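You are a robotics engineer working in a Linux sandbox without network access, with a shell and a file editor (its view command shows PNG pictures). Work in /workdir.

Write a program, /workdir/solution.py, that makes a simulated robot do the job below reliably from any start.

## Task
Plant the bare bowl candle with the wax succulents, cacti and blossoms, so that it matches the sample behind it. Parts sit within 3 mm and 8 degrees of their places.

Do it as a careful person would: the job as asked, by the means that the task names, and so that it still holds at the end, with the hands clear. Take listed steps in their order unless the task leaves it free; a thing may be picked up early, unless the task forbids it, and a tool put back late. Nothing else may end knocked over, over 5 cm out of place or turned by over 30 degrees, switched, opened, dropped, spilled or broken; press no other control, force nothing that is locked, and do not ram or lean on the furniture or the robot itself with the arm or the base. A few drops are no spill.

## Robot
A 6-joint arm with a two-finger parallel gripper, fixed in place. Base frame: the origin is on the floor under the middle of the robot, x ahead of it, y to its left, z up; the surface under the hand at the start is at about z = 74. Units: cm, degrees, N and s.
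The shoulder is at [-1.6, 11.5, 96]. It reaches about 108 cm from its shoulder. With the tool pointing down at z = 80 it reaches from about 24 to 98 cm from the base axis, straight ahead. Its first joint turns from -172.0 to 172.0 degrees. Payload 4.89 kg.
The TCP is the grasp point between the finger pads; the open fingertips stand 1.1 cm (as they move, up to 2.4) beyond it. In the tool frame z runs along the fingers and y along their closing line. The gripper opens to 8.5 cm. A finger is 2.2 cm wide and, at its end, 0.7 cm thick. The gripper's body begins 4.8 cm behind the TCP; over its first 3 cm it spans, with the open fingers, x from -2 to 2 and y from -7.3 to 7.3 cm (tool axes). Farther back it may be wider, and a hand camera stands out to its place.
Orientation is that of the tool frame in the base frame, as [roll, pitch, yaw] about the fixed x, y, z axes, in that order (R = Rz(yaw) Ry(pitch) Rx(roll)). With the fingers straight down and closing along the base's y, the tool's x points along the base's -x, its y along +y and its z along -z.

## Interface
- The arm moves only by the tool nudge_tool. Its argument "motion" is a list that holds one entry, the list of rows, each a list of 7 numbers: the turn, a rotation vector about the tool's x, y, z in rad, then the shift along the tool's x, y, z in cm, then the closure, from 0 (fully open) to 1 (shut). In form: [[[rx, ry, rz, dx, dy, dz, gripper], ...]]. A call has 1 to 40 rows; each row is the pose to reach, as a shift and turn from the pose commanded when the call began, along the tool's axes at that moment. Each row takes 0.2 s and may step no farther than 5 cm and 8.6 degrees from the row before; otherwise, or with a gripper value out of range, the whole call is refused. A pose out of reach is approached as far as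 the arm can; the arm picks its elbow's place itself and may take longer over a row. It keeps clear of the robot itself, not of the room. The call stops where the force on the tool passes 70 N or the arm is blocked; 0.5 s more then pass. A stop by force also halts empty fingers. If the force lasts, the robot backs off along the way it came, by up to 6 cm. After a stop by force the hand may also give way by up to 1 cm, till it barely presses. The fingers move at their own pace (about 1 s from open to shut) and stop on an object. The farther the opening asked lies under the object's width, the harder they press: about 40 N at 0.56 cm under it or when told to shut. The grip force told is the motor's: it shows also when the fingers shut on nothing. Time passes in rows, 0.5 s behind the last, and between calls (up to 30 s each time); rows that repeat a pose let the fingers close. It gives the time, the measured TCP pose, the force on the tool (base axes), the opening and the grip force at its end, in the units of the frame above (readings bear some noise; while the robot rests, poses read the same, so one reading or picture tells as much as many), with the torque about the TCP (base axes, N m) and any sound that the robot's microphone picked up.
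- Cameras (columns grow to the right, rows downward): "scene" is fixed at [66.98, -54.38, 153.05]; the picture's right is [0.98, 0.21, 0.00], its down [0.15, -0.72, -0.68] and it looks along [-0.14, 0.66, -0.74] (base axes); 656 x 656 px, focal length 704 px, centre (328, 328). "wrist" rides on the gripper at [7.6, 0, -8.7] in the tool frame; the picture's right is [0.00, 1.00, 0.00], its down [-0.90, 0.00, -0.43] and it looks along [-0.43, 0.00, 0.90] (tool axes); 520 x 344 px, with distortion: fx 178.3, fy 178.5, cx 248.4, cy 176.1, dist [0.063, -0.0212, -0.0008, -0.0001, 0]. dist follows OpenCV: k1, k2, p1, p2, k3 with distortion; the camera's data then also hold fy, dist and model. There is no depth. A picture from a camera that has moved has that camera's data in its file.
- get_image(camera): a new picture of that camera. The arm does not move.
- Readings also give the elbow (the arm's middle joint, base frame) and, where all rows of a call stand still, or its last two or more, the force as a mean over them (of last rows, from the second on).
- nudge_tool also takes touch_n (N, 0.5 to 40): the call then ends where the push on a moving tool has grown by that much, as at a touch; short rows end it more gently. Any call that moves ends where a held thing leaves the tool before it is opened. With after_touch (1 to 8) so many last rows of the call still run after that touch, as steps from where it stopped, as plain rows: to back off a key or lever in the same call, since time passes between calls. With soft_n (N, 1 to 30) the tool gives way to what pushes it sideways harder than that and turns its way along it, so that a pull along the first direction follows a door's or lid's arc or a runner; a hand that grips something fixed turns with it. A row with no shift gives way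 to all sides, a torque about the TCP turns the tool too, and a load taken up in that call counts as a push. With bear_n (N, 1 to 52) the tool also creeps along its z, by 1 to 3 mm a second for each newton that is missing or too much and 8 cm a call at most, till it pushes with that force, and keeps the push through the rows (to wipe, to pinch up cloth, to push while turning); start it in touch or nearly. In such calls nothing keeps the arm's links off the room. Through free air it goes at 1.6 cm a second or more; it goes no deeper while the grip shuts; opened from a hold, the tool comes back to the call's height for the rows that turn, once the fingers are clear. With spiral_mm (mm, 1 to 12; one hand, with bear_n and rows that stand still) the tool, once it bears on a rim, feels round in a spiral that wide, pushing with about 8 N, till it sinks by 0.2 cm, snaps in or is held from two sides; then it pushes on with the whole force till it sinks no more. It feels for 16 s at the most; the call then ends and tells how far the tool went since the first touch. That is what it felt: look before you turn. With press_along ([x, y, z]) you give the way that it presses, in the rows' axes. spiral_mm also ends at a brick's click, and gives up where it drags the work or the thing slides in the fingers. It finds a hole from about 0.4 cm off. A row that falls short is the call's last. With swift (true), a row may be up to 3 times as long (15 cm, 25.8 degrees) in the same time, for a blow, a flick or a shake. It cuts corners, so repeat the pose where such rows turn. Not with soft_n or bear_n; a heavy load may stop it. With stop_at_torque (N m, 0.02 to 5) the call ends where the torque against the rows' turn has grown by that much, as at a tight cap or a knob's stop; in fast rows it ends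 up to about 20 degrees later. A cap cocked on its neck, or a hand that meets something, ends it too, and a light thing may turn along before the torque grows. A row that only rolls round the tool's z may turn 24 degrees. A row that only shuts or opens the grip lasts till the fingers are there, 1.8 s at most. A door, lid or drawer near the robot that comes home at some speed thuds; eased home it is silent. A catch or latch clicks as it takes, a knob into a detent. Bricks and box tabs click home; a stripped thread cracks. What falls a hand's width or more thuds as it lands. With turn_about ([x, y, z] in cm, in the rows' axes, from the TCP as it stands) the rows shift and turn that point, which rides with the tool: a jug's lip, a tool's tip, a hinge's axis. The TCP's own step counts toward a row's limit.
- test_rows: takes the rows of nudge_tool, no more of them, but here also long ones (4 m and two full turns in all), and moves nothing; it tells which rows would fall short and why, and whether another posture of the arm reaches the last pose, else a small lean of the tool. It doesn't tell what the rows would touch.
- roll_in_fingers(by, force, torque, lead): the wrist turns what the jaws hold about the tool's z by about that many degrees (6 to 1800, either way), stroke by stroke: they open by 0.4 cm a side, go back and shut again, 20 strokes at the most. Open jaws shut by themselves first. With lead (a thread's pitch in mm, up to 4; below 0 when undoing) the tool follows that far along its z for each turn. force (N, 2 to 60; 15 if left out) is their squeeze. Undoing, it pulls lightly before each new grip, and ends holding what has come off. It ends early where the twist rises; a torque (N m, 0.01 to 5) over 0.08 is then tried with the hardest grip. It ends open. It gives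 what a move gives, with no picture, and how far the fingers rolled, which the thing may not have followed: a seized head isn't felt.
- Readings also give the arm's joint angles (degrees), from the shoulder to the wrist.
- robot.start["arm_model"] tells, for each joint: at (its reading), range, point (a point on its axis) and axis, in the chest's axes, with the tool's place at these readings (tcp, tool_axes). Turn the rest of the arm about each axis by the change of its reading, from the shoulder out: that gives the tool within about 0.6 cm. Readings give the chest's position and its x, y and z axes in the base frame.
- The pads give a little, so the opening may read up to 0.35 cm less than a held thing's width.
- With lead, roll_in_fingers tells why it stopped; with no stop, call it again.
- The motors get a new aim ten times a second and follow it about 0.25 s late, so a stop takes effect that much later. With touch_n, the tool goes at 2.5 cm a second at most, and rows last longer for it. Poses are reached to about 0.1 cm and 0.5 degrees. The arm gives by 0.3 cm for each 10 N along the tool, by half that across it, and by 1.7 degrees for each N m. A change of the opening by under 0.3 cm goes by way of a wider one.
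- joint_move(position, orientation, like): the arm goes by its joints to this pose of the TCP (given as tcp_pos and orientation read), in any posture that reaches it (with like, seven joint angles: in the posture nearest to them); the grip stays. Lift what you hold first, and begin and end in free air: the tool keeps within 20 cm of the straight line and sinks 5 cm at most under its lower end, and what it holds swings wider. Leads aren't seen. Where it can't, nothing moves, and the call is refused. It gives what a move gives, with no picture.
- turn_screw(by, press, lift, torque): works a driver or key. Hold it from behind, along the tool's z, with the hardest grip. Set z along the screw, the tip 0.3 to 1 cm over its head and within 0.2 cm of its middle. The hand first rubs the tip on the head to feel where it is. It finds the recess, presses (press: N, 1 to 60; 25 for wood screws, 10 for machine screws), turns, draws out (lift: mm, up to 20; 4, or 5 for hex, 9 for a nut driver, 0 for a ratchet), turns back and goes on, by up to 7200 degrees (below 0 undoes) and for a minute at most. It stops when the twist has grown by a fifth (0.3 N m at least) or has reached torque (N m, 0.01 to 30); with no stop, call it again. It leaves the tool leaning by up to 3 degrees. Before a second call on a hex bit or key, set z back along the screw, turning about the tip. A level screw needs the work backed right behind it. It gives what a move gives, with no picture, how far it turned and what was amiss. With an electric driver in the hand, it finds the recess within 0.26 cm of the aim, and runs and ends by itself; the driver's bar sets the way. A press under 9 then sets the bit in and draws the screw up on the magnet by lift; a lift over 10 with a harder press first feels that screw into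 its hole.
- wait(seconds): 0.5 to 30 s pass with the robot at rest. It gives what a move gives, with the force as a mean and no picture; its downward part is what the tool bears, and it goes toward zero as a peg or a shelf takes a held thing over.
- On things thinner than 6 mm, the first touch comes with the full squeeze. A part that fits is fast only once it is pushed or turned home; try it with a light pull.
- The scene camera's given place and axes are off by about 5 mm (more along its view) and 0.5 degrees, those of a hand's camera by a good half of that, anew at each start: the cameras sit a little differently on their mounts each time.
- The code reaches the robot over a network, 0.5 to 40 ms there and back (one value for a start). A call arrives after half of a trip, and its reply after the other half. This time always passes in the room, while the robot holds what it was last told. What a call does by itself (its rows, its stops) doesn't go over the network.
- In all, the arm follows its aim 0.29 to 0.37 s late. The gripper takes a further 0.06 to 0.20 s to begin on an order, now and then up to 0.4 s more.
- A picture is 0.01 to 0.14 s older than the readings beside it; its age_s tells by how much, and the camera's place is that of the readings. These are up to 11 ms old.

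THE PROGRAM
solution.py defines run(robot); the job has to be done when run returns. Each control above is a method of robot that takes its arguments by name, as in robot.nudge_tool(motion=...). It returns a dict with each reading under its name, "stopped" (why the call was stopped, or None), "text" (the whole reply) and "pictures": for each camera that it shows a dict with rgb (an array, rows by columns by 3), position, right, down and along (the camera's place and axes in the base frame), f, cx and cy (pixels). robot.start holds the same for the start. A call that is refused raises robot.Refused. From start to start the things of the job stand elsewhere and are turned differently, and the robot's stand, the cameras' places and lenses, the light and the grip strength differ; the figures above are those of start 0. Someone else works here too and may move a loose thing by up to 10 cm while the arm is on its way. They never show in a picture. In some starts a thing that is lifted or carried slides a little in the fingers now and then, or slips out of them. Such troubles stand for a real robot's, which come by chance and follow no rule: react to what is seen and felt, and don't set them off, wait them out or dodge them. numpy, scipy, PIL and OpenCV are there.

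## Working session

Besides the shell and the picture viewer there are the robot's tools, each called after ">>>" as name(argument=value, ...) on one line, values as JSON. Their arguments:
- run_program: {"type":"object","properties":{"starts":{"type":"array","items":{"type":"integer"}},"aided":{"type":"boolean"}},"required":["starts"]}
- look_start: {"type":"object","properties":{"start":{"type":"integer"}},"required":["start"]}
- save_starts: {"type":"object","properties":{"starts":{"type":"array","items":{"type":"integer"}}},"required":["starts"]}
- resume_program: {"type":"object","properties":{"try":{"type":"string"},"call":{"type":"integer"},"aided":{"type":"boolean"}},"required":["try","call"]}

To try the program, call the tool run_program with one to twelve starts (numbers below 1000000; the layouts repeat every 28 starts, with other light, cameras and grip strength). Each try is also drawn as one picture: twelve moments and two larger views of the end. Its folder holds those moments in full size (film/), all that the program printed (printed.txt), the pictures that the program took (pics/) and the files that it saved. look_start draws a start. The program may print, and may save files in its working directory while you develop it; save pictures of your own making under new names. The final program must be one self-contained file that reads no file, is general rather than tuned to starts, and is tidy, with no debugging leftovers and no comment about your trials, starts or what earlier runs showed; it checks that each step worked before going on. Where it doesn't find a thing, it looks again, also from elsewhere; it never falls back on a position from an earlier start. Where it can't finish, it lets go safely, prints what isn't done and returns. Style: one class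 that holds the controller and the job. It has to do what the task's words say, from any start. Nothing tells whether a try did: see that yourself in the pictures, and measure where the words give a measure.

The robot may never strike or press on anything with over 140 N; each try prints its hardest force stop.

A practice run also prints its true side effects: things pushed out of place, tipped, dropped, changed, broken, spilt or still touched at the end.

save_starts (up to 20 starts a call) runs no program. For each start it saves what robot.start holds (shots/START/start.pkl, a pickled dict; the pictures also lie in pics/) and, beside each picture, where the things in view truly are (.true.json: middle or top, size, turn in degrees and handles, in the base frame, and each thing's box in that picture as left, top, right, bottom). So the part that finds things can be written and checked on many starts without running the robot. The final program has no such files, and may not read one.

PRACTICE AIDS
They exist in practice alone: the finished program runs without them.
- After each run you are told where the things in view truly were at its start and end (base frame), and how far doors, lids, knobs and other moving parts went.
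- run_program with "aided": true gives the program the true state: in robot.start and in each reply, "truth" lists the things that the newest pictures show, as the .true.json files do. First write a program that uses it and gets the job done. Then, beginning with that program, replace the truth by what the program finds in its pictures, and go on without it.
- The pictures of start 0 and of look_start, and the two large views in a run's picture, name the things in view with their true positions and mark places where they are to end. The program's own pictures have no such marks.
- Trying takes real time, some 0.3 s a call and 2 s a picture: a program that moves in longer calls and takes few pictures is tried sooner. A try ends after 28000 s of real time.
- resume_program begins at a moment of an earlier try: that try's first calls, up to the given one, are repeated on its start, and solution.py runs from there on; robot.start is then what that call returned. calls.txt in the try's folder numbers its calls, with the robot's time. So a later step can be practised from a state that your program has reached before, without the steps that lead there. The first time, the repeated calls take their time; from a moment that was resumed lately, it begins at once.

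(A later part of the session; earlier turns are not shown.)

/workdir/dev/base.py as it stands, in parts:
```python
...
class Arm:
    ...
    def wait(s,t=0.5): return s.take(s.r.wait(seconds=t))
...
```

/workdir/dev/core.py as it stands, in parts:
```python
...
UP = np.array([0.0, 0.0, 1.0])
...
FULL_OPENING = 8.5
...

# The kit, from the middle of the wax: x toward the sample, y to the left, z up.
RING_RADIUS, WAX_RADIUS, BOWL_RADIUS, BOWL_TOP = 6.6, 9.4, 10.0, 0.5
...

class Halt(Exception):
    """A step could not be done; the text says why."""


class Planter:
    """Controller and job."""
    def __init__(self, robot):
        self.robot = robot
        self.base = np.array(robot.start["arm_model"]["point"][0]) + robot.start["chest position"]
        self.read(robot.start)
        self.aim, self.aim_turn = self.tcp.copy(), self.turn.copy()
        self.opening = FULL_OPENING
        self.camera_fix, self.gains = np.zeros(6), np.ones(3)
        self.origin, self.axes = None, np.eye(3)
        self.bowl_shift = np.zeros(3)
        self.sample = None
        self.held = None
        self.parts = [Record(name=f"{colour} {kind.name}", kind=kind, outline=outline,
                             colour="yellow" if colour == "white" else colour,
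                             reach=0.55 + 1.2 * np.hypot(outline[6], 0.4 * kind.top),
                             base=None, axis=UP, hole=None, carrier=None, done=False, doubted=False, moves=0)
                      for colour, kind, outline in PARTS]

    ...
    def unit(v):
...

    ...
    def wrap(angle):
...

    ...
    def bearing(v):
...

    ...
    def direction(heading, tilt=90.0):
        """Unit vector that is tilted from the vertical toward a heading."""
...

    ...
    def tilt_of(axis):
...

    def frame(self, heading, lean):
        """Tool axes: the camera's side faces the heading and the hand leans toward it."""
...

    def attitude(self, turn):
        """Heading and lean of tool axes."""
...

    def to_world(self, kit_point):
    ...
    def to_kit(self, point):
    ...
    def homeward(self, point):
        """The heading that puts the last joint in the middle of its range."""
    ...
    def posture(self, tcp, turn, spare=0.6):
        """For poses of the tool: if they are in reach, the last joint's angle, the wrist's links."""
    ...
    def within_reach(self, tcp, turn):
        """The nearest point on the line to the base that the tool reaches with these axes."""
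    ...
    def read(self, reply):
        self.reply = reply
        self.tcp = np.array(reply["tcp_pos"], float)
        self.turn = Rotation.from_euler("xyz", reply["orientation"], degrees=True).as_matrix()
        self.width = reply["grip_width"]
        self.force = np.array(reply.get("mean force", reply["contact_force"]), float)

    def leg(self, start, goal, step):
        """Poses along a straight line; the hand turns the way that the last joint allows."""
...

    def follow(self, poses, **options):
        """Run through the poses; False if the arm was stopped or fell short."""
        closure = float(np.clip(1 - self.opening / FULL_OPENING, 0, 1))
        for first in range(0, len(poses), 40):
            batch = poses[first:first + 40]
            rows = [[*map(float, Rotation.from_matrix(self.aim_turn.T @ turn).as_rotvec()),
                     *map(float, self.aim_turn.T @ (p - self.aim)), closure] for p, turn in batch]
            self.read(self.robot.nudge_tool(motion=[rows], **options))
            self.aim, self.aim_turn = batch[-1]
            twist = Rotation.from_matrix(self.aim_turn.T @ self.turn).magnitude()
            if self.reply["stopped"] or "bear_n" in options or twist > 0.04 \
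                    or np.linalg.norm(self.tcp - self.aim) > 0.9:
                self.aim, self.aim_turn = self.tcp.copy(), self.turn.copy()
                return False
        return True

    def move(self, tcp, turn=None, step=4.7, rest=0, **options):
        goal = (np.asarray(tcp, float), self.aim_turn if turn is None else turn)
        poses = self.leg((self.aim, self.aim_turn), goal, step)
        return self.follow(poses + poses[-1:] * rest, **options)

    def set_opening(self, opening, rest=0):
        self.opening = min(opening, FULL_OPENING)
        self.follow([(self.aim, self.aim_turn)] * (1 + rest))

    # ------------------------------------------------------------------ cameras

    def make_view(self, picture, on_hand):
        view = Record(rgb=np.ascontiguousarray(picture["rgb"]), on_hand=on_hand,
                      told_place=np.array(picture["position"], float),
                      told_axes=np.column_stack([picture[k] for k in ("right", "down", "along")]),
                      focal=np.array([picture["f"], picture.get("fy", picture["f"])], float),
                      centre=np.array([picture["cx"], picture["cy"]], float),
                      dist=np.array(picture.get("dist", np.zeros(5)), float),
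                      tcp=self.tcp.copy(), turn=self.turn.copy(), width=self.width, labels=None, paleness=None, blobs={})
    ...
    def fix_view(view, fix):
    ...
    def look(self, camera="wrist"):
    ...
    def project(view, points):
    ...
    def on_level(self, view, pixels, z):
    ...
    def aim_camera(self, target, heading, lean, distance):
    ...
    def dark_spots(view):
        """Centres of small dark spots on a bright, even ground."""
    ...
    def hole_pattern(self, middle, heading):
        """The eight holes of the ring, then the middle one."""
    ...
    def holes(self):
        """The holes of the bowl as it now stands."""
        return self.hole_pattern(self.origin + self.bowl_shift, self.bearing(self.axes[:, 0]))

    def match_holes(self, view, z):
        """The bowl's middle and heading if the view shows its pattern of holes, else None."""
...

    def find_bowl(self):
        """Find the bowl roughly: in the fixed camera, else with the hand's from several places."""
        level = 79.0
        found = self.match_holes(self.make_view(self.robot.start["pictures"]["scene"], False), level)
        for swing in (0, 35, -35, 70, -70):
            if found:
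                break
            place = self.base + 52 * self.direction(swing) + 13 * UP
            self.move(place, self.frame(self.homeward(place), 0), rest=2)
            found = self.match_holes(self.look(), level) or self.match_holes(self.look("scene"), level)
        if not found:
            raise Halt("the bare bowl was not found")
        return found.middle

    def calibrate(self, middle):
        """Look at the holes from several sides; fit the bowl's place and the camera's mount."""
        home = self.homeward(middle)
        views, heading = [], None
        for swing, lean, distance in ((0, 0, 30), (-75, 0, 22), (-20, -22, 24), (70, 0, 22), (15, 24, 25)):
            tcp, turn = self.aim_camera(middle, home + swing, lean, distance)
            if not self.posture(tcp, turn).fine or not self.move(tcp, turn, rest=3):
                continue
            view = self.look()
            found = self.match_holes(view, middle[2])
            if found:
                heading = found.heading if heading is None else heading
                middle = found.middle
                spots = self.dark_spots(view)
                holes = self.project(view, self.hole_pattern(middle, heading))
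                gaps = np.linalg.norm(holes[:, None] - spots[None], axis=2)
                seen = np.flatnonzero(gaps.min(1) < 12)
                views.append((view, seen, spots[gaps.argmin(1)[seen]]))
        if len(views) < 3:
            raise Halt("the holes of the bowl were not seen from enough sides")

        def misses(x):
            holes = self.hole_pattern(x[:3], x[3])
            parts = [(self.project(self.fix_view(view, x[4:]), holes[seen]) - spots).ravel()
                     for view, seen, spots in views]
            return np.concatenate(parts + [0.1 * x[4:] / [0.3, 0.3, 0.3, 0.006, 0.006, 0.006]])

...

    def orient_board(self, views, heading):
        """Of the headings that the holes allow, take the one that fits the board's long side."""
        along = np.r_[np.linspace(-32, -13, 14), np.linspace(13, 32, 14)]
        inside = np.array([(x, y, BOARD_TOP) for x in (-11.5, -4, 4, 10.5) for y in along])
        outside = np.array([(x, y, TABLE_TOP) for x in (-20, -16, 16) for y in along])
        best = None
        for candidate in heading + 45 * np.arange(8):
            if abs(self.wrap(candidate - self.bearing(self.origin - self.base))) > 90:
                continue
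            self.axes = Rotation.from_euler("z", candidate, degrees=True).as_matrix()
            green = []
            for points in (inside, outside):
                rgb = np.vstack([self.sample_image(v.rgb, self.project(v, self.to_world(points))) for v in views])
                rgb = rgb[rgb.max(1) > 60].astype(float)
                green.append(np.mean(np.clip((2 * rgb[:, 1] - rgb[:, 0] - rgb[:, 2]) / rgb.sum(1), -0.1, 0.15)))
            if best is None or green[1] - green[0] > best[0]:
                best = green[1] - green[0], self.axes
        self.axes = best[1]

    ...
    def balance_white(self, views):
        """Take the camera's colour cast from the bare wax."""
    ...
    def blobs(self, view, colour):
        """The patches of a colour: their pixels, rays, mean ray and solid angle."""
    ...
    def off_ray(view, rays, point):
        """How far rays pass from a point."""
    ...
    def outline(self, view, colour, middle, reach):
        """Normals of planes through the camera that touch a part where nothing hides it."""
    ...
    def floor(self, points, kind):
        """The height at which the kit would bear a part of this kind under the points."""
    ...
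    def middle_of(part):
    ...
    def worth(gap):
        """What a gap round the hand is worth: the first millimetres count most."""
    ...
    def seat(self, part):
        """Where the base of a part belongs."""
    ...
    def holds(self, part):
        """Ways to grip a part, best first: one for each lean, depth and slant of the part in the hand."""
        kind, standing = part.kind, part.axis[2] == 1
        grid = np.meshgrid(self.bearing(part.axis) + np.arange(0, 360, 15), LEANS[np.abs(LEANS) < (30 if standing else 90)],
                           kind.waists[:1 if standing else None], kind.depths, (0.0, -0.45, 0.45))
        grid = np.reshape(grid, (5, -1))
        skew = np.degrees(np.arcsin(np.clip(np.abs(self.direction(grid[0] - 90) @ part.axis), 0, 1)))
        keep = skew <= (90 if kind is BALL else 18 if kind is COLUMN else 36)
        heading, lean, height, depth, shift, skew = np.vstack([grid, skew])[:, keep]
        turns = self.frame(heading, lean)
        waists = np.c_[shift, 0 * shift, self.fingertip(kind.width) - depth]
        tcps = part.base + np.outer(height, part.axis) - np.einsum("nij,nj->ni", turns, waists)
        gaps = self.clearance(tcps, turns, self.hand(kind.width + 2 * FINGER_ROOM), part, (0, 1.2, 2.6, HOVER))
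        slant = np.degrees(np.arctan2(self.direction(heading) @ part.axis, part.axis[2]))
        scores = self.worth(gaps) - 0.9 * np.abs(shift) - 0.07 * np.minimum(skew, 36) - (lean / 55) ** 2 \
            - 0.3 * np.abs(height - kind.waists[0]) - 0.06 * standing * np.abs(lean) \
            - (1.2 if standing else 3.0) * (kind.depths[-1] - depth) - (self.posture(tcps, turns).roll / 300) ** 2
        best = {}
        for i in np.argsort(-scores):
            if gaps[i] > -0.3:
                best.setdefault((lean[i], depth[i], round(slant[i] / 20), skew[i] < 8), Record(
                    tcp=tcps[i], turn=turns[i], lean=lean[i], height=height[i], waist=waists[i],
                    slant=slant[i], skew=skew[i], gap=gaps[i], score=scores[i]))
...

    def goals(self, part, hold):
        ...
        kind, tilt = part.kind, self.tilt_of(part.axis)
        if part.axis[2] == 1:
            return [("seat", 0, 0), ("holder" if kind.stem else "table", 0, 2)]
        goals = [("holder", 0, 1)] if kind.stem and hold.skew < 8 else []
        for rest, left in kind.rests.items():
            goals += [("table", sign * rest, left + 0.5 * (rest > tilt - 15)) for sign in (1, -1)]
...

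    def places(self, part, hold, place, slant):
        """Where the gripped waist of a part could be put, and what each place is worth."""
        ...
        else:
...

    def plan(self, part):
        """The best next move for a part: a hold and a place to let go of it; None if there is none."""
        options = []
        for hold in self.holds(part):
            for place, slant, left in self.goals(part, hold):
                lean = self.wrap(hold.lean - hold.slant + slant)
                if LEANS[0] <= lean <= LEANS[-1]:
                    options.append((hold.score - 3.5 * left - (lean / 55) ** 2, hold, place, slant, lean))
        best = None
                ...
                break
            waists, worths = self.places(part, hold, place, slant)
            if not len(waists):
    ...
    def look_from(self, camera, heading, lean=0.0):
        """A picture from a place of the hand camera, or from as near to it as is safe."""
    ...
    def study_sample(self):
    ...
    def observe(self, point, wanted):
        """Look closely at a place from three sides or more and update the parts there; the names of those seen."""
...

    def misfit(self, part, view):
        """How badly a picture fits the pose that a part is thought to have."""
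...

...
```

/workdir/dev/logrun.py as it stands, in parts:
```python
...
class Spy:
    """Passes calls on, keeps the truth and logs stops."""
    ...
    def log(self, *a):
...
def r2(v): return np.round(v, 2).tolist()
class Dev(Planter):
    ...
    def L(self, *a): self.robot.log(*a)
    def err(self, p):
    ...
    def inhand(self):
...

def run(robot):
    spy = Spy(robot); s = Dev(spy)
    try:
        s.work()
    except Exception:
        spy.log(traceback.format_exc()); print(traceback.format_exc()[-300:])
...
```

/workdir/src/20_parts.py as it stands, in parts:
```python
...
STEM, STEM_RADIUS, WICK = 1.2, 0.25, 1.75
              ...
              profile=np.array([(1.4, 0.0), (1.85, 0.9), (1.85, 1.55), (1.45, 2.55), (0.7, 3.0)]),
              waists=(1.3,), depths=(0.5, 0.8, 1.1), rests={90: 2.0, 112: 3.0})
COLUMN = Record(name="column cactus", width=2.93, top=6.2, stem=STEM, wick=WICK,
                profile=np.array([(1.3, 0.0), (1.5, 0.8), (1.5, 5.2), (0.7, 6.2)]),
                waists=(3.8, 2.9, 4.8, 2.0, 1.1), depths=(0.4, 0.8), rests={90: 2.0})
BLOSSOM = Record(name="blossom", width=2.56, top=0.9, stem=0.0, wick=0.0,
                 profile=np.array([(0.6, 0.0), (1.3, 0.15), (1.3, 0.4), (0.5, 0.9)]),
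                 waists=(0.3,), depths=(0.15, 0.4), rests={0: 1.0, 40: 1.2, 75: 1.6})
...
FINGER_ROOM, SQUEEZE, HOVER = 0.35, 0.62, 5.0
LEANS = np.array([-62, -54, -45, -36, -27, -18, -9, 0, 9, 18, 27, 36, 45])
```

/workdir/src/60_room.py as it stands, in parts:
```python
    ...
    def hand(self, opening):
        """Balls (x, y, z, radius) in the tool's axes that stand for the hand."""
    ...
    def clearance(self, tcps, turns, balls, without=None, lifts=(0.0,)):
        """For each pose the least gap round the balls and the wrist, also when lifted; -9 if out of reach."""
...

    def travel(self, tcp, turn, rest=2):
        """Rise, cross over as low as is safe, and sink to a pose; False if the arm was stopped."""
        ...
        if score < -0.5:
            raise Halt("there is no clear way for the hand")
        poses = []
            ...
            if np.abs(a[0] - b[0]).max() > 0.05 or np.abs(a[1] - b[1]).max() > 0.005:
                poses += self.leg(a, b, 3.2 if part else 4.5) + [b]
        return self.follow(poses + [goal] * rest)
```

```bash
cd /workdir && python3 - <<'E'
def sub(p,a,b):
    s=open(p).read(); assert s.count(a)==1,(p,a,s.count(a)); open(p,'w').write(s.replace(a,b))
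import glob
p='src/30_arm.py'
sub(p,'''class Halt(Exception):
    """A step could not be done; the text says why."""


''','')
sub(p,'''        self.aim, self.aim_turn = self.tcp.copy(), self.turn.copy()
        self.opening = FULL_OPENING
''','''        self.aim, self.aim_turn, self.wanted_turn = self.tcp, self.turn, self.turn
        self.opening = FULL_OPENING
''')
sub(p,'''base=None, axis=UP, hole=None, carrier=None, done=False, doubted=False, moves=0)''',
'''base=None, axis=UP, hole=None, carrier=None, done=False,
                             moves=0, doubts=0, missed=[])''')
s=open(p).read(); i=s.index('    def follow(')
s=s[:i]+'''    def follow(self, poses, **options):
        """Run through the poses; False if the arm was stopped or fell short.

        Rows count from the commanded pose, which is tracked as the aim and drawn toward the readings.
        """
        closure = float(np.clip(1 - self.opening / FULL_OPENING, 0, 1))
        for first in range(0, len(poses), 39):
            batch = poses[first:first + 39]
            rows = [[*map(float, Rotation.from_matrix(self.aim_turn.T @ turn).as_rotvec()),
                     *map(float, self.aim_turn.T @ (p - self.aim)), closure] for p, turn in batch + batch[-1:]]
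            self.read(self.robot.nudge_tool(motion=[rows], **options))
            end, end_turn = batch[-1]
            offset, twist = self.tcp - end, Rotation.from_matrix(end_turn.T @ self.turn).as_rotvec()
            short = self.reply["stopped"] or "bear_n" in options \\
                or np.linalg.norm(offset) > 1.5 or np.linalg.norm(twist) > 0.06
            gain = 1.0 if short or np.linalg.norm(offset) > 0.25 else 0.4
            self.aim, self.aim_turn = end + gain * offset, end_turn @ Rotation.from_rotvec(gain * twist).as_matrix()
            self.wanted_turn = end_turn
            if short:
                if np.linalg.norm(twist) > 0.06:
                    self.wanted_turn = self.turn
                return False
        return True

    def move(self, tcp, turn=None, step=4.6, rest=0, **options):
        goal = (np.asarray(tcp, float), self.wanted_turn if turn is None else turn)
        poses = self.leg((self.aim, self.aim_turn), goal, step)
        return self.follow(poses + poses[-1:] * rest, **options)

    def stay(self, rows, **options):
        wanted_turn = self.wanted_turn
        self.follow([(self.aim, self.aim_turn)] * rows, **options)
        self.wanted_turn = wanted_turn
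'''
s=s.replace('''        self.force = np.array(reply.get("mean force", reply["contact_force"]), float)
''','')
open(p,'w').write(s)
for f in glob.glob('src/*.py'):
    s=open(f).read(); open(f,'w').write(s.replace('raise Halt(','raise RuntimeError('))
p='src/20_parts.py'
sub(p,'rests={90: 2.0, 112: 3.0}','rests={43: 3.2, 90: 2.0, 112: 3.0}')
sub(p,'rests={90: 2.0})','rests={55: 3.0, 90: 2.0})')
sub(p,'''LEANS = np.array([-62, -54, -45, -36, -27, -18, -9, 0, 9, 18, 27, 36, 45])
''','''LEANS = np.array([-62, -54, -45, -36, -27, -18, -9, 0, 9, 18, 27, 36, 45])
MOST_MOVES = 14
''')
sub('src/60_room.py','def travel(self, tcp, turn, rest=2):','def travel(self, tcp, turn):')
sub('src/60_room.py','return self.follow(poses + [goal] * rest)','return self.follow(poses + [goal])')
sub('src/60_room.py','self.leg(a, b, 3.2 if part else 4.5)','self.leg(a, b, 3.2 if part else 4.4)')
p='src/70_plan.py'
sub(p,'''        best = {}
        for i in np.argsort(-scores):''','''        for turn in part.missed:
            scores -= 2.5 * ((turns * turn).sum((1, 2)) > 2.85)
        best = {}
        for i in np.argsort(-scores):''')
sub(p,'''        if part.axis[2] == 1:
            return [("seat", 0, 0), ("holder" if kind.stem else "table", 0, 2)]
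        goals = [("holder", 0, 1)] if kind.stem and hold.skew < 8 else []
''','''        goals = [("seat", 0, 0)] if tilt == 0 else []
        if kind.stem and hold.skew < 8:
            goals.append(("holder", 0, 2 if tilt == 0 else 1))
''')
sub(p,'''    def places(self, part, hold, place, slant):''','''    def places(self, part, hold, place, slant, aside):''')
sub(p,'''        worths = 0.4 * np.minimum(room, 3 if place == "holder" else 6) - 0.01 * np.linalg.norm(waists - part.base, axis=1) \\
            - 0.05 * np.maximum(np.linalg.norm(waists - self.base, axis=1) - 75, 0)
        free = room > (-0.2 if place == "seat" else 0.3)
''','''        ways = np.linalg.norm(waists - part.base, axis=1)
        worths = 0.4 * np.minimum(room, 3 if place == "holder" else 6) - 0.01 * ways \\
            - 0.05 * np.maximum(np.linalg.norm(waists - self.base, axis=1) - 75, 0)
        free = (room > (-0.2 if place == "seat" else 0.3)) & (ways > 16 * aside)
''')
sub(p,'''    def plan(self, part):
        """The best next move for a part: a hold and a place to let go of it; None if there is none."""
        options = []
        for hold in self.holds(part):
            for place, slant, left in self.goals(part, hold):
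                lean = self.wrap(hold.lean - hold.slant + slant)
                if LEANS[0] <= lean <= LEANS[-1]:
''','''    def plan(self, part, aside=False):
        """The best next move for a part: a hold and a place to let go of it; None if there is none.

        A part that is to go aside is taken well away; one that is in the hand already is laid on the table.
        """
        allowed = ["table"] if self.held else ["table", "holder"] if aside else ["table", "holder", "seat"]
        options = []
        for hold in [self.held.hold] if self.held else self.holds(part):
            for place, slant, left in self.goals(part, hold):
                lean = self.wrap(hold.lean - hold.slant + slant)
                if place in allowed and LEANS[0] <= lean <= LEANS[-1]:
''')
sub(p,'self.places(part, hold, place, slant)','self.places(part, hold, place, slant, aside)')
s=open(p).read()
s+='''
    def blocker(self, part, plan):
        """The neighbour that is best taken away first if a part or its place is hemmed in, else None."""
        if plan and plan.gap > 0.1 and (plan.place == "seat" or part.axis[2] < 1):
            return None
        spots = [self.middle_of(part)] + [self.seat(part)] * (self.tilt_of(part.axis) == 0)
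        choices = []
        for other in self.uncovered([p for p in self.parts if p is not part and p.base is not None]):
            distance = np.linalg.norm(spots - self.middle_of(other), axis=1).min()
            if distance > 12 or other is part.carrier or other.moves >= MOST_MOVES:
                continue
            base, other.base = other.base, None
            freed = self.plan(part)
            other.base = base
            gain = (freed.score if freed else -40.0) - (plan.score if plan else -40.0)
            removal = self.plan(other, aside=True) if gain > 0.6 + other.done or not plan else None
            if removal and (not plan or removal.gap > min(plan.gap, 0.1) - 0.02):
                choices.append((gain + self.worth(removal.gap) - other.done - 0.2 * distance, other))
        return max(choices, key=lambda choice: choice[0])[1] if choices else None
'''
open(p,'w').write(s)

p='src/80_job.py'; s=open(p).read(); i=s.index('    def misfit(')
s=s[:i]+'''    def misfit(self, part, view, shifts=0.0):
        """How badly a picture fits the pose that a part is thought to have, or that pose shifted."""
        normals = self.outline(view, part.colour, self.middle_of(part), part.reach + 0.3 * np.max(shifts))
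        slopes = np.degrees(np.arcsin(np.clip(normals @ part.axis, -1, 1)))
        misses = (part.base + shifts - view.place) @ normals.T + np.interp(slopes, np.arange(-90, 91, 15), part.outline)
        return np.log1p((misses / 0.15) ** 2).sum(-1) / max(len(normals), 1) + 9 * (len(normals) < 5)

    def await_rest(self, part):
        """Wait as long as the hand camera shows a part rolling."""
        before = None
        for _ in range(24):
            view = self.look()
            rays = np.array([blob.ray for blob in self.blobs(view, part.colour)]).reshape(-1, 3)
            if not len(rays):
                return
            ray = rays[self.off_ray(view, rays, self.middle_of(part)).argmin()]
            if before is not None and np.linalg.norm(ray - before) < 0.005:
                return
            before = ray
            self.robot.wait(seconds=5.0)

    def hole_near(self, view, point):
        """The mouth of the hole that a picture shows near a point, or None."""
        spots = self.dark_spots(view)
        if len(spots):
            mouths = self.on_level(view, spots, point[2] - 0.05) + 0.05 * UP
            nearest = mouths[np.linalg.norm(mouths - point, axis=1).argmin()]
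            if np.linalg.norm(nearest - point) < 0.8:
                return nearest
        return None

    def track_bowl(self):
        """Look whether the bowl has been moved; its holes tell while most of them are bare."""
        heading = self.bearing(self.axes[:, 0]) + self.bowl_twist
        view = self.look_from(self.to_world([-8, 0, 24]), heading + 180)
        found = self.match_holes(view, self.origin[2])
        if found:
            self.bowl_shift = found.middle - self.origin
            self.bowl_twist += (found.heading - heading + 22.5) % 45 - 22.5

    # ------------------------------------------------------------------ handling

    def gripping(self):
        return self.width > self.opening + 0.15

    def lower(self, tcp, touch=4.0, step=0.16):
        """Sink gently to a point or a touch; how far above the point the tool ended."""
        self.move(tcp, step=step, touch_n=touch)
        return self.tcp[2] - tcp[2]

    def withdraw(self, height=HOVER):
        self.move(self.aim + 2.0 * UP, step=0.6)
        self.move(self.within_reach(self.aim + (height - 2.0) * UP, self.wanted_turn), step=1.5)

    def let_go(self, rows=2):
        """Open the fingers a little, keep them there for some rows to steady the part, and rise."""
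        self.opening = min(max(self.width, self.opening) + 2 * FINGER_ROOM, FULL_OPENING)
        self.stay(rows)
        self.held = None
        self.withdraw(HOVER + 1.5)

    def pick(self, part, hold):
        """Grip and lift a part; False if it was not as it had been seen or did not come along."""
        kind = part.kind
        wide = self.hand(kind.width + 2.4)
        roomy = part.doubts and self.clearance(hold.tcp[None], hold.turn[None], wide, part, (0, 1.2, 2.6))[0] > 0.2
        self.opening = kind.width + (2.4 if roomy else 2 * FINGER_ROOM)
        if not self.travel(hold.tcp + HOVER * UP, hold.turn):
            return False
        if self.misfit(part, self.look()) > 1.3 and part.doubts < 2:
            part.doubts += 1
            self.await_rest(part)
            return False
        if self.lower(hold.tcp + 1.0 * UP, 6.0, 0.45) < 0.4 and self.lower(hold.tcp, 5.0, 0.25) < 0.35:
            self.opening = kind.width - SQUEEZE
            self.stay(3)
            if self.gripping():
                waist = (part.base + hold.height * part.axis - self.tcp) @ self.turn * [1, 0, 1]
                axis = self.unit(part.axis @ self.turn * [1, 0, 1])
                self.held = Record(part=part, hold=hold, base=waist - hold.height * axis, axis=axis)
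                part.done, part.doubts, part.missed = False, 0, []
                self.withdraw()
                return True
        part.missed.append(hold.turn)
        self.let_go()
        return False

    def follow_hand(self):
        """Give the held part the pose that it has in the hand."""
        part = self.held.part
        part.base, part.axis = self.tcp + self.turn @ self.held.base, self.turn @ self.held.axis

    def check_grip(self, view):
        """Allow for a slide of the held part across the line of sight; False if it sits quite otherwise."""
        self.follow_hand()
        sight = self.unit((self.middle_of(self.held.part) - view.place) @ self.turn)
        slides = np.outer(np.arange(-1.2, 1.21, 0.03), np.cross([0, 1, 0], sight))
        misfits = self.misfit(self.held.part, view, slides @ self.turn.T)
        slide = slides[misfits.argmin()]
        if misfits.min() > 1.5 or np.linalg.norm(slide) > 0.95:
            return False
        if np.linalg.norm(slide) > 0.22:
            self.held.base = self.held.base + slide
        return True

    def insert(self, tcp):
        """Put the held part's stem into the hole under it; if it meets the rim, push and then feel round."""
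        self.lower(tcp + (STEM + 0.8) * UP, 5.0, 0.45)
        first = self.lower(tcp - 0.9 * UP) - 0.9
        down = list(map(float, -UP @ self.aim_turn))
        for rows, search in ((6, {}), (2, {"spiral_mm": 6})):
            if self.gripping() and self.tcp[2] - tcp[2] > max(0.5, first - 0.65):
                self.stay(rows, bear_n=9, press_along=down, **search)
        return -0.75 < self.tcp[2] - tcp[2] <= max(0.5, first - 0.65)

    def thread(self, tcp):
        """Slip the held blossom over the wick under it, trying again close by if it meets the tip."""
        above = tcp + (WICK + 0.6) * UP
        self.lower(above, 5.0, 0.45)
        offsets = np.vstack([np.zeros(3), 0.2 * self.direction(np.arange(0, 360, 60)),
                             0.42 * self.direction(np.arange(15, 360, 30))])
        for offset in offsets:
            self.move(above + offset, step=0.4)
            if self.lower(tcp + offset - 0.1 * UP, 3.0, 0.14) < 0.8 or not self.gripping():
                return True
        return False

    def put(self, plan):
        """Carry the held part to its place and let go; False if it was lost or did not go in."""
        held = self.held
        axis = plan.turn @ held.axis if plan.place == "table" else UP
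        base = plan.waist - plan.hold.height * axis
        if not (self.gripping() and self.travel(base - plan.turn @ held.base + (HOVER + 1.5) * UP, plan.turn)):
            return False
        view = self.look()
        known = self.check_grip(view)
        if plan.place != "table" and held.part.kind.stem:
            mouth = self.hole_near(view, base)
            if mouth is not None:
                self.bowl_shift = self.bowl_shift + (mouth - base) * (plan.place == "seat")
                base = mouth
        tcp = base - plan.turn @ held.base
        if plan.place == "table":
            self.lower(tcp + (1.0 if known else 3.5) * UP, 5.0, 0.45)
            self.lower(tcp - 2.0 * UP, 3.0, 0.1)
        elif not (known and (self.insert(tcp) if held.part.kind.stem else self.thread(tcp))):
            return False
        if not self.gripping():
            return False
        held.part.base, held.part.axis = base, axis
        self.let_go(14 if plan.place == "table" else 2)
        return True

    def rid_hand(self):
        """After a failed move: lay the part on the table if it is still held, and note where to look for it."""
        part = self.held.part
        if self.gripping():
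            self.withdraw(3.0)
            plan = self.plan(part)
            if plan and self.put(plan):
                return
        if self.gripping():
            self.lower(self.aim - 25 * UP, 3.0, 0.25)
        self.follow_hand()
        part.base = np.r_[part.base[:2], self.floor(part.base, part.kind) + 1.0]
        self.let_go()
        self.robot.wait(seconds=5.0)

    def carry(self, part, plan):
        """Make a planned move and see how it went."""
        if not (plan and self.pick(part, plan.hold)):
            return
        if not self.put(plan):
            unseated = plan.place == "seat" and part.kind.stem and self.gripping()
            self.rid_hand()
            if unseated:
                self.track_bowl()
        elif plan.place == "seat":
            part.done = self.misfit(part, self.look()) < 1.3

    # ------------------------------------------------------------------ the job

    @staticmethod
    def ready(part):
        return part.carrier is None or part.carrier.done

    def uncovered(self, parts):
        """Those of the parts that wear no blossom."""
        return [part for part in parts if not any(other.done and other.carrier is part for other in self.parts)]

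    def in_place(self, part):
        """A part that stands upright at the right level over its hole or wick sits in it."""
        if part.base is None or part.axis[2] < 1 or not self.ready(part):
            return False
        offset = part.base - self.seat(part)
        return np.hypot(*offset[:2]) < 0.7 and abs(offset[2]) < 0.5

    def find(self, part):
        """Look closely at a part; if it is not where it was, search for it first."""
        for _ in range(2):
            if part.base is not None and part.name in self.observe(self.middle_of(part), [part]):
                return True
            self.search([part])
            if part.base is None:
                break
        return False

    def inspect(self, parts):
        """Check that planted parts sit in their places."""
        seen = self.observe(np.mean([self.middle_of(part) for part in parts], axis=0), parts)
        for part in parts:
            part.done = part.name in seen and self.in_place(part)
        return all(part.done for part in parts)

    def advance(self, part):
        """Bring a part one move nearer to its place, after clearing away what hems it in."""
        part.moves += 1
        if part.carrier and not self.in_place(part) and not self.inspect([part.carrier]):
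            return
        for cleared in range(5):
            if not self.find(part):
                return
            part.done = self.in_place(part)
            if part.done:
                return
            plan = self.plan(part)
            other = self.blocker(part, plan) if cleared < 4 else None
            if other is None:
                break
            other.moves += 1
            in_turn = not other.done and self.ready(other) and other.kind.wick == part.kind.wick \\
                and other.kind.stem == part.kind.stem
            if self.find(other):
                self.carry(other, self.plan(other, aside=not in_turn))
        self.carry(part, plan)

    def work(self):
        views = self.calibrate()
        views += self.study_sample()
        self.search(self.parts, views)
        for _ in range(3):
            while waiting := [part for part in self.parts if not part.done and part.base is not None
                              and part.moves < MOST_MOVES and self.ready(part)]:
                self.advance(waiting[0])
            if planted := self.uncovered([part for part in self.parts if part.done]):
                self.inspect(planted)
            if all(part.done for part in self.parts):
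                return
            if missing := [part for part in self.parts if part.base is None]:
                self.search(missing)

    def finish(self):
        """Leave the hand empty and clear of everything."""
        if self.held:
            self.rid_hand()
        if self.sample:
            self.look_from(self.to_world([-24, 0, 32]), self.bearing(-self.axes[:, 0]))

    def run(self):
        for step in (self.work, self.finish):
            try:
                step()
            except (RuntimeError, self.robot.Refused) as error:
                print(f"Stopped: {error}")
        undone = [part.name for part in self.parts if not part.done]
        print("Not planted: " + ", ".join(undone) if undone else "All parts are planted as in the sample.")
'''
open(p,'w').write(s)
sub('src/30_arm.py','self.bowl_shift = np.zeros(3)','self.bowl_shift, self.bowl_twist = np.zeros(3), 0.0')
p='src/40_camera.py'
sub(p,'self.hole_pattern(self.origin + self.bowl_shift, self.bearing(self.axes[:, 0]))','self.hole_pattern(self.origin + self.bowl_shift, self.bearing(self.axes[:, 0]) + self.bowl_twist)')
s=open(p).read(); i=s.index('    def find_bowl('); j=s.index('    def orient_board(')
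s=s[:i]+'''    def find_bowl(self):
        """Find the bowl roughly: in the fixed camera, else with the hand's from several places."""
        found = self.match_holes(self.look("scene"), WAX_LEVEL)
        for swing in (0, 35, -35, 70, -70):
            if found:
                break
            place = self.base + 52 * self.direction(swing) + 13 * UP
            self.move(place, self.frame(self.homeward(place), 0), rest=1)
            found = self.match_holes(self.look(), WAX_LEVEL) or self.match_holes(self.look("scene"), WAX_LEVEL)
        if not found:
            raise RuntimeError("the bare bowl was not found")
        return found.middle

    def view_holes(self, middle, swing):
        """Look at the bowl from several sides: its rough place and heading, and the holes seen in each view."""
        home = self.homeward(middle) + swing
        sights, heading = [], None
        for swing, lean, distance in ((0, 0, 30), (-75, 0, 22), (-20, -22, 24), (70, 0, 22), (15, 24, 25)):
            tcp, turn = self.aim_camera(middle, home + swing, lean, distance)
            if not self.posture(tcp, turn).fine or not self.move(tcp, turn, rest=2):
                continue
            view = self.look()
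            found = self.match_holes(view, middle[2])
            if found:
                heading = found.heading if heading is None else heading
                middle = found.middle
                spots = self.dark_spots(view)
                holes = self.project(view, self.hole_pattern(middle, heading))
                gaps = np.linalg.norm(holes[:, None] - spots[None], axis=2)
                seen = np.flatnonzero(gaps.min(1) < 12)
                sights.append(Record(view=view, holes=seen, spots=spots[gaps.argmin(1)[seen]]))
        return middle, heading, sights

    def calibrate(self):
        """Fit the bowl's place and the hand camera's mount to the holes as seen from several sides."""
        def misses(x):
            holes = self.hole_pattern(x[:3], x[3])
            errors = [(self.project(self.fix_view(s.view, x[4:]), holes[s.holes]) - s.spots).ravel() for s in sights]
            return np.concatenate(errors + [0.1 * x[4:] / [0.3, 0.3, 0.3, 0.006, 0.006, 0.006]])

        for swing in (0, 25, -25):
            middle, heading, sights = self.view_holes(self.find_bowl(), swing)
            if len(sights) < 3:
                continue
            fit = least_squares(misses, np.r_[middle, heading, np.zeros(6)], loss="soft_l1", f_scale=0.3)
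            if np.percentile(np.abs(fit.fun), 90) < 0.8:
                self.origin, self.camera_fix = fit.x[:3] - 0.05 * UP, fit.x[4:]
                views = [self.fix_view(sight.view, self.camera_fix) for sight in sights]
                self.orient_board(views, fit.x[3])
                self.balance_white(views)
                return views
        raise RuntimeError("the hand camera could not be calibrated on the holes of the bowl")

'''+s[j:]
open(p,'w').write(s)
sub('src/10_head.py','''# The kit, from''','''# The rough height of the wax above the floor; it is measured at the start.
WAX_LEVEL = 79.0

# The kit, from''')
open('src/99_run.py','w').write('''

def run(robot):
    Planter(robot).run()
''')

p='dev/logrun.py'; s=open(p).read()
i=s.index('    def misfit('); 
s=s[:i]+'''    def misfit(self, part, view, shifts=0.0):
        m = super().misfit(part, view, shifts); np.ndim(m) == 0 and m > 1.2 and self.L('  misfit %.2f' % m); self.lastm = m; return m
    def hole_near(self, view, point):
        m = super().hole_near(view, point); self.L('  hole', None if m is None else r2(m - point)); return m
    def check_grip(self, view):
        before = self.inhand(); b = self.held.base; ok = super().check_grip(view)
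        self.L('  grip' if ok else '  GRIP BAD', 'SLID' if self.held.base is not b else '', 'u %.2f cost %.2f' % (-1.2 + .03 * self.lastm.argmin(), self.lastm.min()), before); return ok
    def pick(self, part, hold):
        ok = super().pick(part, hold); self.L('  pick' if ok else '  PICK FAILED', 'lean', hold.lean, 'gap %.2f skew %.0f' % (hold.gap, hold.skew), self.inhand()); return ok
    def put(self, plan):
        part = self.held.part; self.arm_fault(part, plan)
        ok = super().put(plan); self.L('  put' if ok else '  PUT FAILED', plan.place, 'lean %.0f gap %.2f' % (self.attitude(plan.turn)[1], plan.gap), 'tilt %.0f' % self.tilt_of(part.axis), self.err(part)); return ok
    def lower(self, tcp, *a):
        h = super().lower(tcp, *a)
        if h > .3: self.L('    touch at %.2f' % h, a, 'xy', r2((self.tcp - tcp)[:2]), self.inhand())
        return h
    def blocker(self, part, plan):
        t = time.process_time(); o = super().blocker(part, plan)
        if o or not plan or plan.gap < .1: self.L('  BLOCKER', o and o.name, 'plan', plan and (plan.place, round(plan.gap, 2)), 'cpu %.0f' % (time.process_time() - t))
        return o
    def await_rest(self, part):
        t = self.robot.t; super().await_rest(part); self.L('  AWAITED %.0f' % (self.robot.t - t))
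    def track_bowl(self):
        super().track_bowl(); self.L('  BOWL', r2(self.bowl_shift), round(self.bowl_twist, 1))
    def arm_fault(self, part, plan): pass

def run(robot):
    spy = Spy(robot); s = globals().get('Faulty', Dev)(spy)
    try:
        s.run()
    except Exception:
        spy.log(traceback.format_exc()); print(traceback.format_exc()[-300:])
    pickle.dump(dict(views=s.views, trace=spy.trace, truth=spy.truth, origin=s.origin, axes=s.axes, fix=s.camera_fix, gains=s.gains, sample=s.sample and vars(s.sample)), open('log.pkl', 'wb'))
'''
open(p,'w').write(s)
E
cat > dev/fault_part.py <<'E'

class Faulty(Dev):
    """Drops parts and misjudges their place in the hand now and then, to practise the recovery."""
    DROP, SLIDE = 0.2, 0.3
    fault = None; drops = 0
    def arm_fault(self, part, plan):
        if not hasattr(self, 'rng'): self.rng = np.random.default_rng(int(self.robot.start['pictures']['wrist']['rgb'].sum()))
        r = self.rng.random()
        if r < self.DROP * (2 if part.kind is BLOSSOM else 1) and self.drops < 4: self.fault = self.rng.uniform(0.1, 1.25); self.drops += 1
        elif r > 1 - self.SLIDE:
            a = self.rng.uniform(0, 6.28); d = self.rng.uniform(0.3, 0.7) * np.array([np.cos(a), 0, np.sin(a)])
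            self.held.base = self.held.base + d; self.L('  FAULT slide', r2(-d))
    def follow(self, poses, **options):
        if self.fault is None or not self.held: return super().follow(poses, **options)
        k = max(1, int(min(self.fault, 1) * len(poses))); self.fault = None
        super().follow(poses[:k]); o = self.opening
        self.L('  FAULT drop', self.held.part.name, r2(self.to_kit(self.tcp)))
        self.opening = self.width + 0.35; self.stay(2); self.opening = o; self.stay(2)
        return False
E
cat > build.sh <<'E'
#!/bin/bash
cd /workdir
tails=""; for t in "$@"; do tails="$tails dev/$t.py"; done
if [ -n "$1" ]; then cat $(ls src/*.py | grep -v 99_) $tails > solution.py; else cat src/*.py > solution.py; fi
cat $(ls src/*.py | grep -v 99_) > dev/core.py
python3 -c "import ast;ast.parse(open('solution.py').read())"
E
./build.sh logrun; python3 -m pyflakes solution.py 2>&1 | head; cat dev/t_plan.py | head -40
```

```text
python3.13: No module named pyflakes
import sys,time; sys.path.insert(0,'/workdir/dev')
from t_find import *
for k in (map(int,sys.argv[1:]) if sys.argv[1:] else STARTS):
    s,V,T=get(k); s.read_sample([v for v in V if v.tag=='sample'])
    vs=[v for v in V if v.on_hand]
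    for p in sorted(s.parts,key=lambda p:-p.reach): s.locate(p,vs,s.sightings(p,vs))
    for p in s.parts:
        for it in range(5):
            t0=time.time(); pl=s.plan(p); dt=time.time()-t0
            if pl is None: print(k,p.name,'NO PLAN'); break
            h=pl.hold; ax=pl.turn@h.turn.T@p.axis
            if pl.place!='seat' or pl.gap<.15 or h.lean or dt>3 or sys.argv[1:]:
              print(k,p.name[:12].ljust(12),'tilt %3.0f'%s.tilt_of(p.axis),'lean %3.0f->%3.0f'%(h.lean,s.attitude(pl.turn)[1]),pl.place,'%3.0f'%s.tilt_of(ax),'skew %.0f'%h.skew,'h',h.height,'d %.2f sh %.2f'%(s.fingertip(p.kind.width)-h.waist[2],h.waist[0]),'gaps %.2f %.2f'%(h.gap,pl.gap),'t %.1f'%dt)
            p.axis=UP if pl.place!='table' else ax; p.base=pl.waist-h.height*p.axis
            if p.kind is SUCCULENT and 55<s.tilt_of(p.axis)<80: p.axis=s.direction(s.bearing(p.axis),49); p.base=np.r_[p.base[:2],75.0]
            if pl.place=='seat': p.done=True; break
```

```bash
cd /workdir && timeout 500 python3 dev/t_plan.py 3 0 2>&1 | cut -c1-130 | grep -v "lean   0->  -0 seat\|lean   0->   0 seat" | head -40; ./build.sh logrun fault_part
```

```text
3 red succulen tilt 178 lean -62-> 43 table  73 skew 0 h 0.95 d 0.60 sh -0.45 gaps 0.46 0.33 t 1.1
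3 red succulen tilt  49 lean  -9-> 40 holder   0 skew 0 h 0.95 d 0.90 sh 0.00 gaps 0.54 0.54 t 0.6
3 red succulen tilt   0 lean   0-> -0 seat   0 skew 0 h 0.95 d 0.60 sh 0.00 gaps 0.99 0.35 t 0.6
3 yellow succu tilt  46 lean  -9-> 37 holder   0 skew 0 h 0.95 d 0.90 sh 0.00 gaps 0.58 0.58 t 0.6
3 yellow succu tilt   0 lean   0-> -0 seat   0 skew 0 h 0.95 d 0.60 sh 0.00 gaps 0.99 0.35 t 0.7
3 green succul tilt   0 lean   0-> -0 seat   0 skew 0 h 0.95 d 0.60 sh 0.00 gaps 0.96 0.35 t 0.5
3 teal succule tilt 177 lean -62-> 42 table  73 skew 0 h 0.95 d 0.60 sh -0.45 gaps 0.37 0.35 t 0.9
3 teal succule tilt  49 lean  -9-> 40 holder   0 skew 0 h 0.95 d 0.90 sh 0.00 gaps 0.54 0.54 t 0.6
3 teal succule tilt   0 lean   0-> -0 seat   0 skew 0 h 0.95 d 0.60 sh 0.00 gaps 0.99 0.35 t 0.6
3 blue succule tilt 113 lean -18-> 35 table  60 skew 0 h 0.95 d 0.90 sh 0.00 gaps 0.54 0.38 t 0.5
3 blue succule tilt  49 lean  -9-> 40 holder   0 skew 0 h 0.95 d 0.90 sh 0.00 gaps 0.54 0.54 t 0.6
3 blue succule tilt   0 lean   0-> -0 seat   0 skew 0 h 0.95 d 0.60 sh 0.00 gaps 0.99 0.15 t 0.7
3 purple succu tilt   0 lean   0-> -0 seat   0 skew 0 h 0.95 d 0.60 sh 0.00 gaps 0.96 0.15 t 0.7
3 orange ball  tilt   0 lean   0-> -0 seat   0 skew 0 h 1.3 d 0.50 sh 0.00 gaps 1.10 0.40 t 0.6
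3 pink ball ca tilt   0 lean   0-> -0 seat   0 skew 0 h 1.3 d 0.50 sh 0.00 gaps 2.00 0.40 t 0.7
3 green column tilt  89 lean  45->-44 holder   0 skew 0 h 4.8 d 0.80 sh 0.45 gaps 0.52 0.52 t 1.0
3 green column tilt   0 lean   0-> -0 seat   0 skew 0 h 3.8 d 0.80 sh 0.00 gaps 3.06 2.49 t 0.4
3 pink blossom tilt   0 lean   0-> -0 seat   0 skew 0 h 0.3 d 0.40 sh 0.00 gaps 0.93 0.59 t 0.4
3 white blosso tilt   0 lean   0-> -0 seat   0 skew 0 h 0.3 d 0.40 sh 0.00 gaps 0.95 0.38 t 0.4
0 red succulen tilt 178 lean -62-> 45 table  73 skew 2 h 0.95 d 0.60 sh -0.45 gaps 0.42 0.31 t 1.1
0 red succulen tilt  49 lean  -9-> 40 holder   0 skew 0 h 0.95 d 0.90 sh 0.00 gaps 0.55 0.55 t 0.6
0 red succulen tilt   0 lean   0-> -0 seat   0 skew 0 h 0.95 d 0.60 sh 0.00 gaps 0.99 0.35 t 0.6
0 yellow succu tilt   0 lean   0-> -0 seat   0 skew 0 h 0.95 d 0.60 sh 0.00 gaps 0.90 0.35 t 0.6
0 green succul tilt   0 lean   0-> -0 seat   0 skew 0 h 0.95 d 0.60 sh 0.00 gaps 0.99 0.35 t 0.6
0 teal succule tilt   0 lean   0-> -0 seat   0 skew 0 h 0.95 d 0.60 sh 0.00 gaps 0.96 0.35 t 0.6
0 blue succule tilt  49 lean   0->-49 holder   0 skew 0 h 0.95 d 0.90 sh 0.00 gaps 0.57 0.57 t 0.6
0 blue succule tilt   0 lean   0-> -0 seat   0 skew 0 h 0.95 d 0.60 sh 0.00 gaps 0.99 0.15 t 0.7
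0 purple succu tilt   0 lean   0-> -0 seat   0 skew 0 h 0.95 d 0.60 sh 0.00 gaps 0.92 0.15 t 0.7
0 orange ball  tilt 112 lean   0->-22 table  90 skew 0 h 1.3 d 1.10 sh 0.00 gaps 0.59 0.42 t 0.9
0 orange ball  tilt  90 lean  45->-45 holder   0 skew 0 h 1.3 d 1.10 sh 0.45 gaps 0.61 0.61 t 0.9
0 orange ball  tilt   0 lean   0-> -0 seat   0 skew 0 h 1.3 d 0.50 sh 0.00 gaps 1.26 0.40 t 0.7
0 pink ball ca tilt   0 lean   0-> -0 seat   0 skew 0 h 1.3 d 0.50 sh 0.00 gaps 1.45 0.40 t 0.6
0 green column tilt   0 lean   0-> -0 seat   0 skew 0 h 3.8 d 0.80 sh 0.00 gaps 3.54 2.37 t 0.4
0 pink blossom tilt   0 lean   0-> -0 seat   0 skew 0 h 0.3 d 0.40 sh 0.00 gaps 0.95 0.59 t 0.4
0 white blosso tilt   0 lean   0-> -0 seat   0 skew 0 h 0.3 d 0.40 sh 0.00 gaps 0.96 0.38 t 0.4
```

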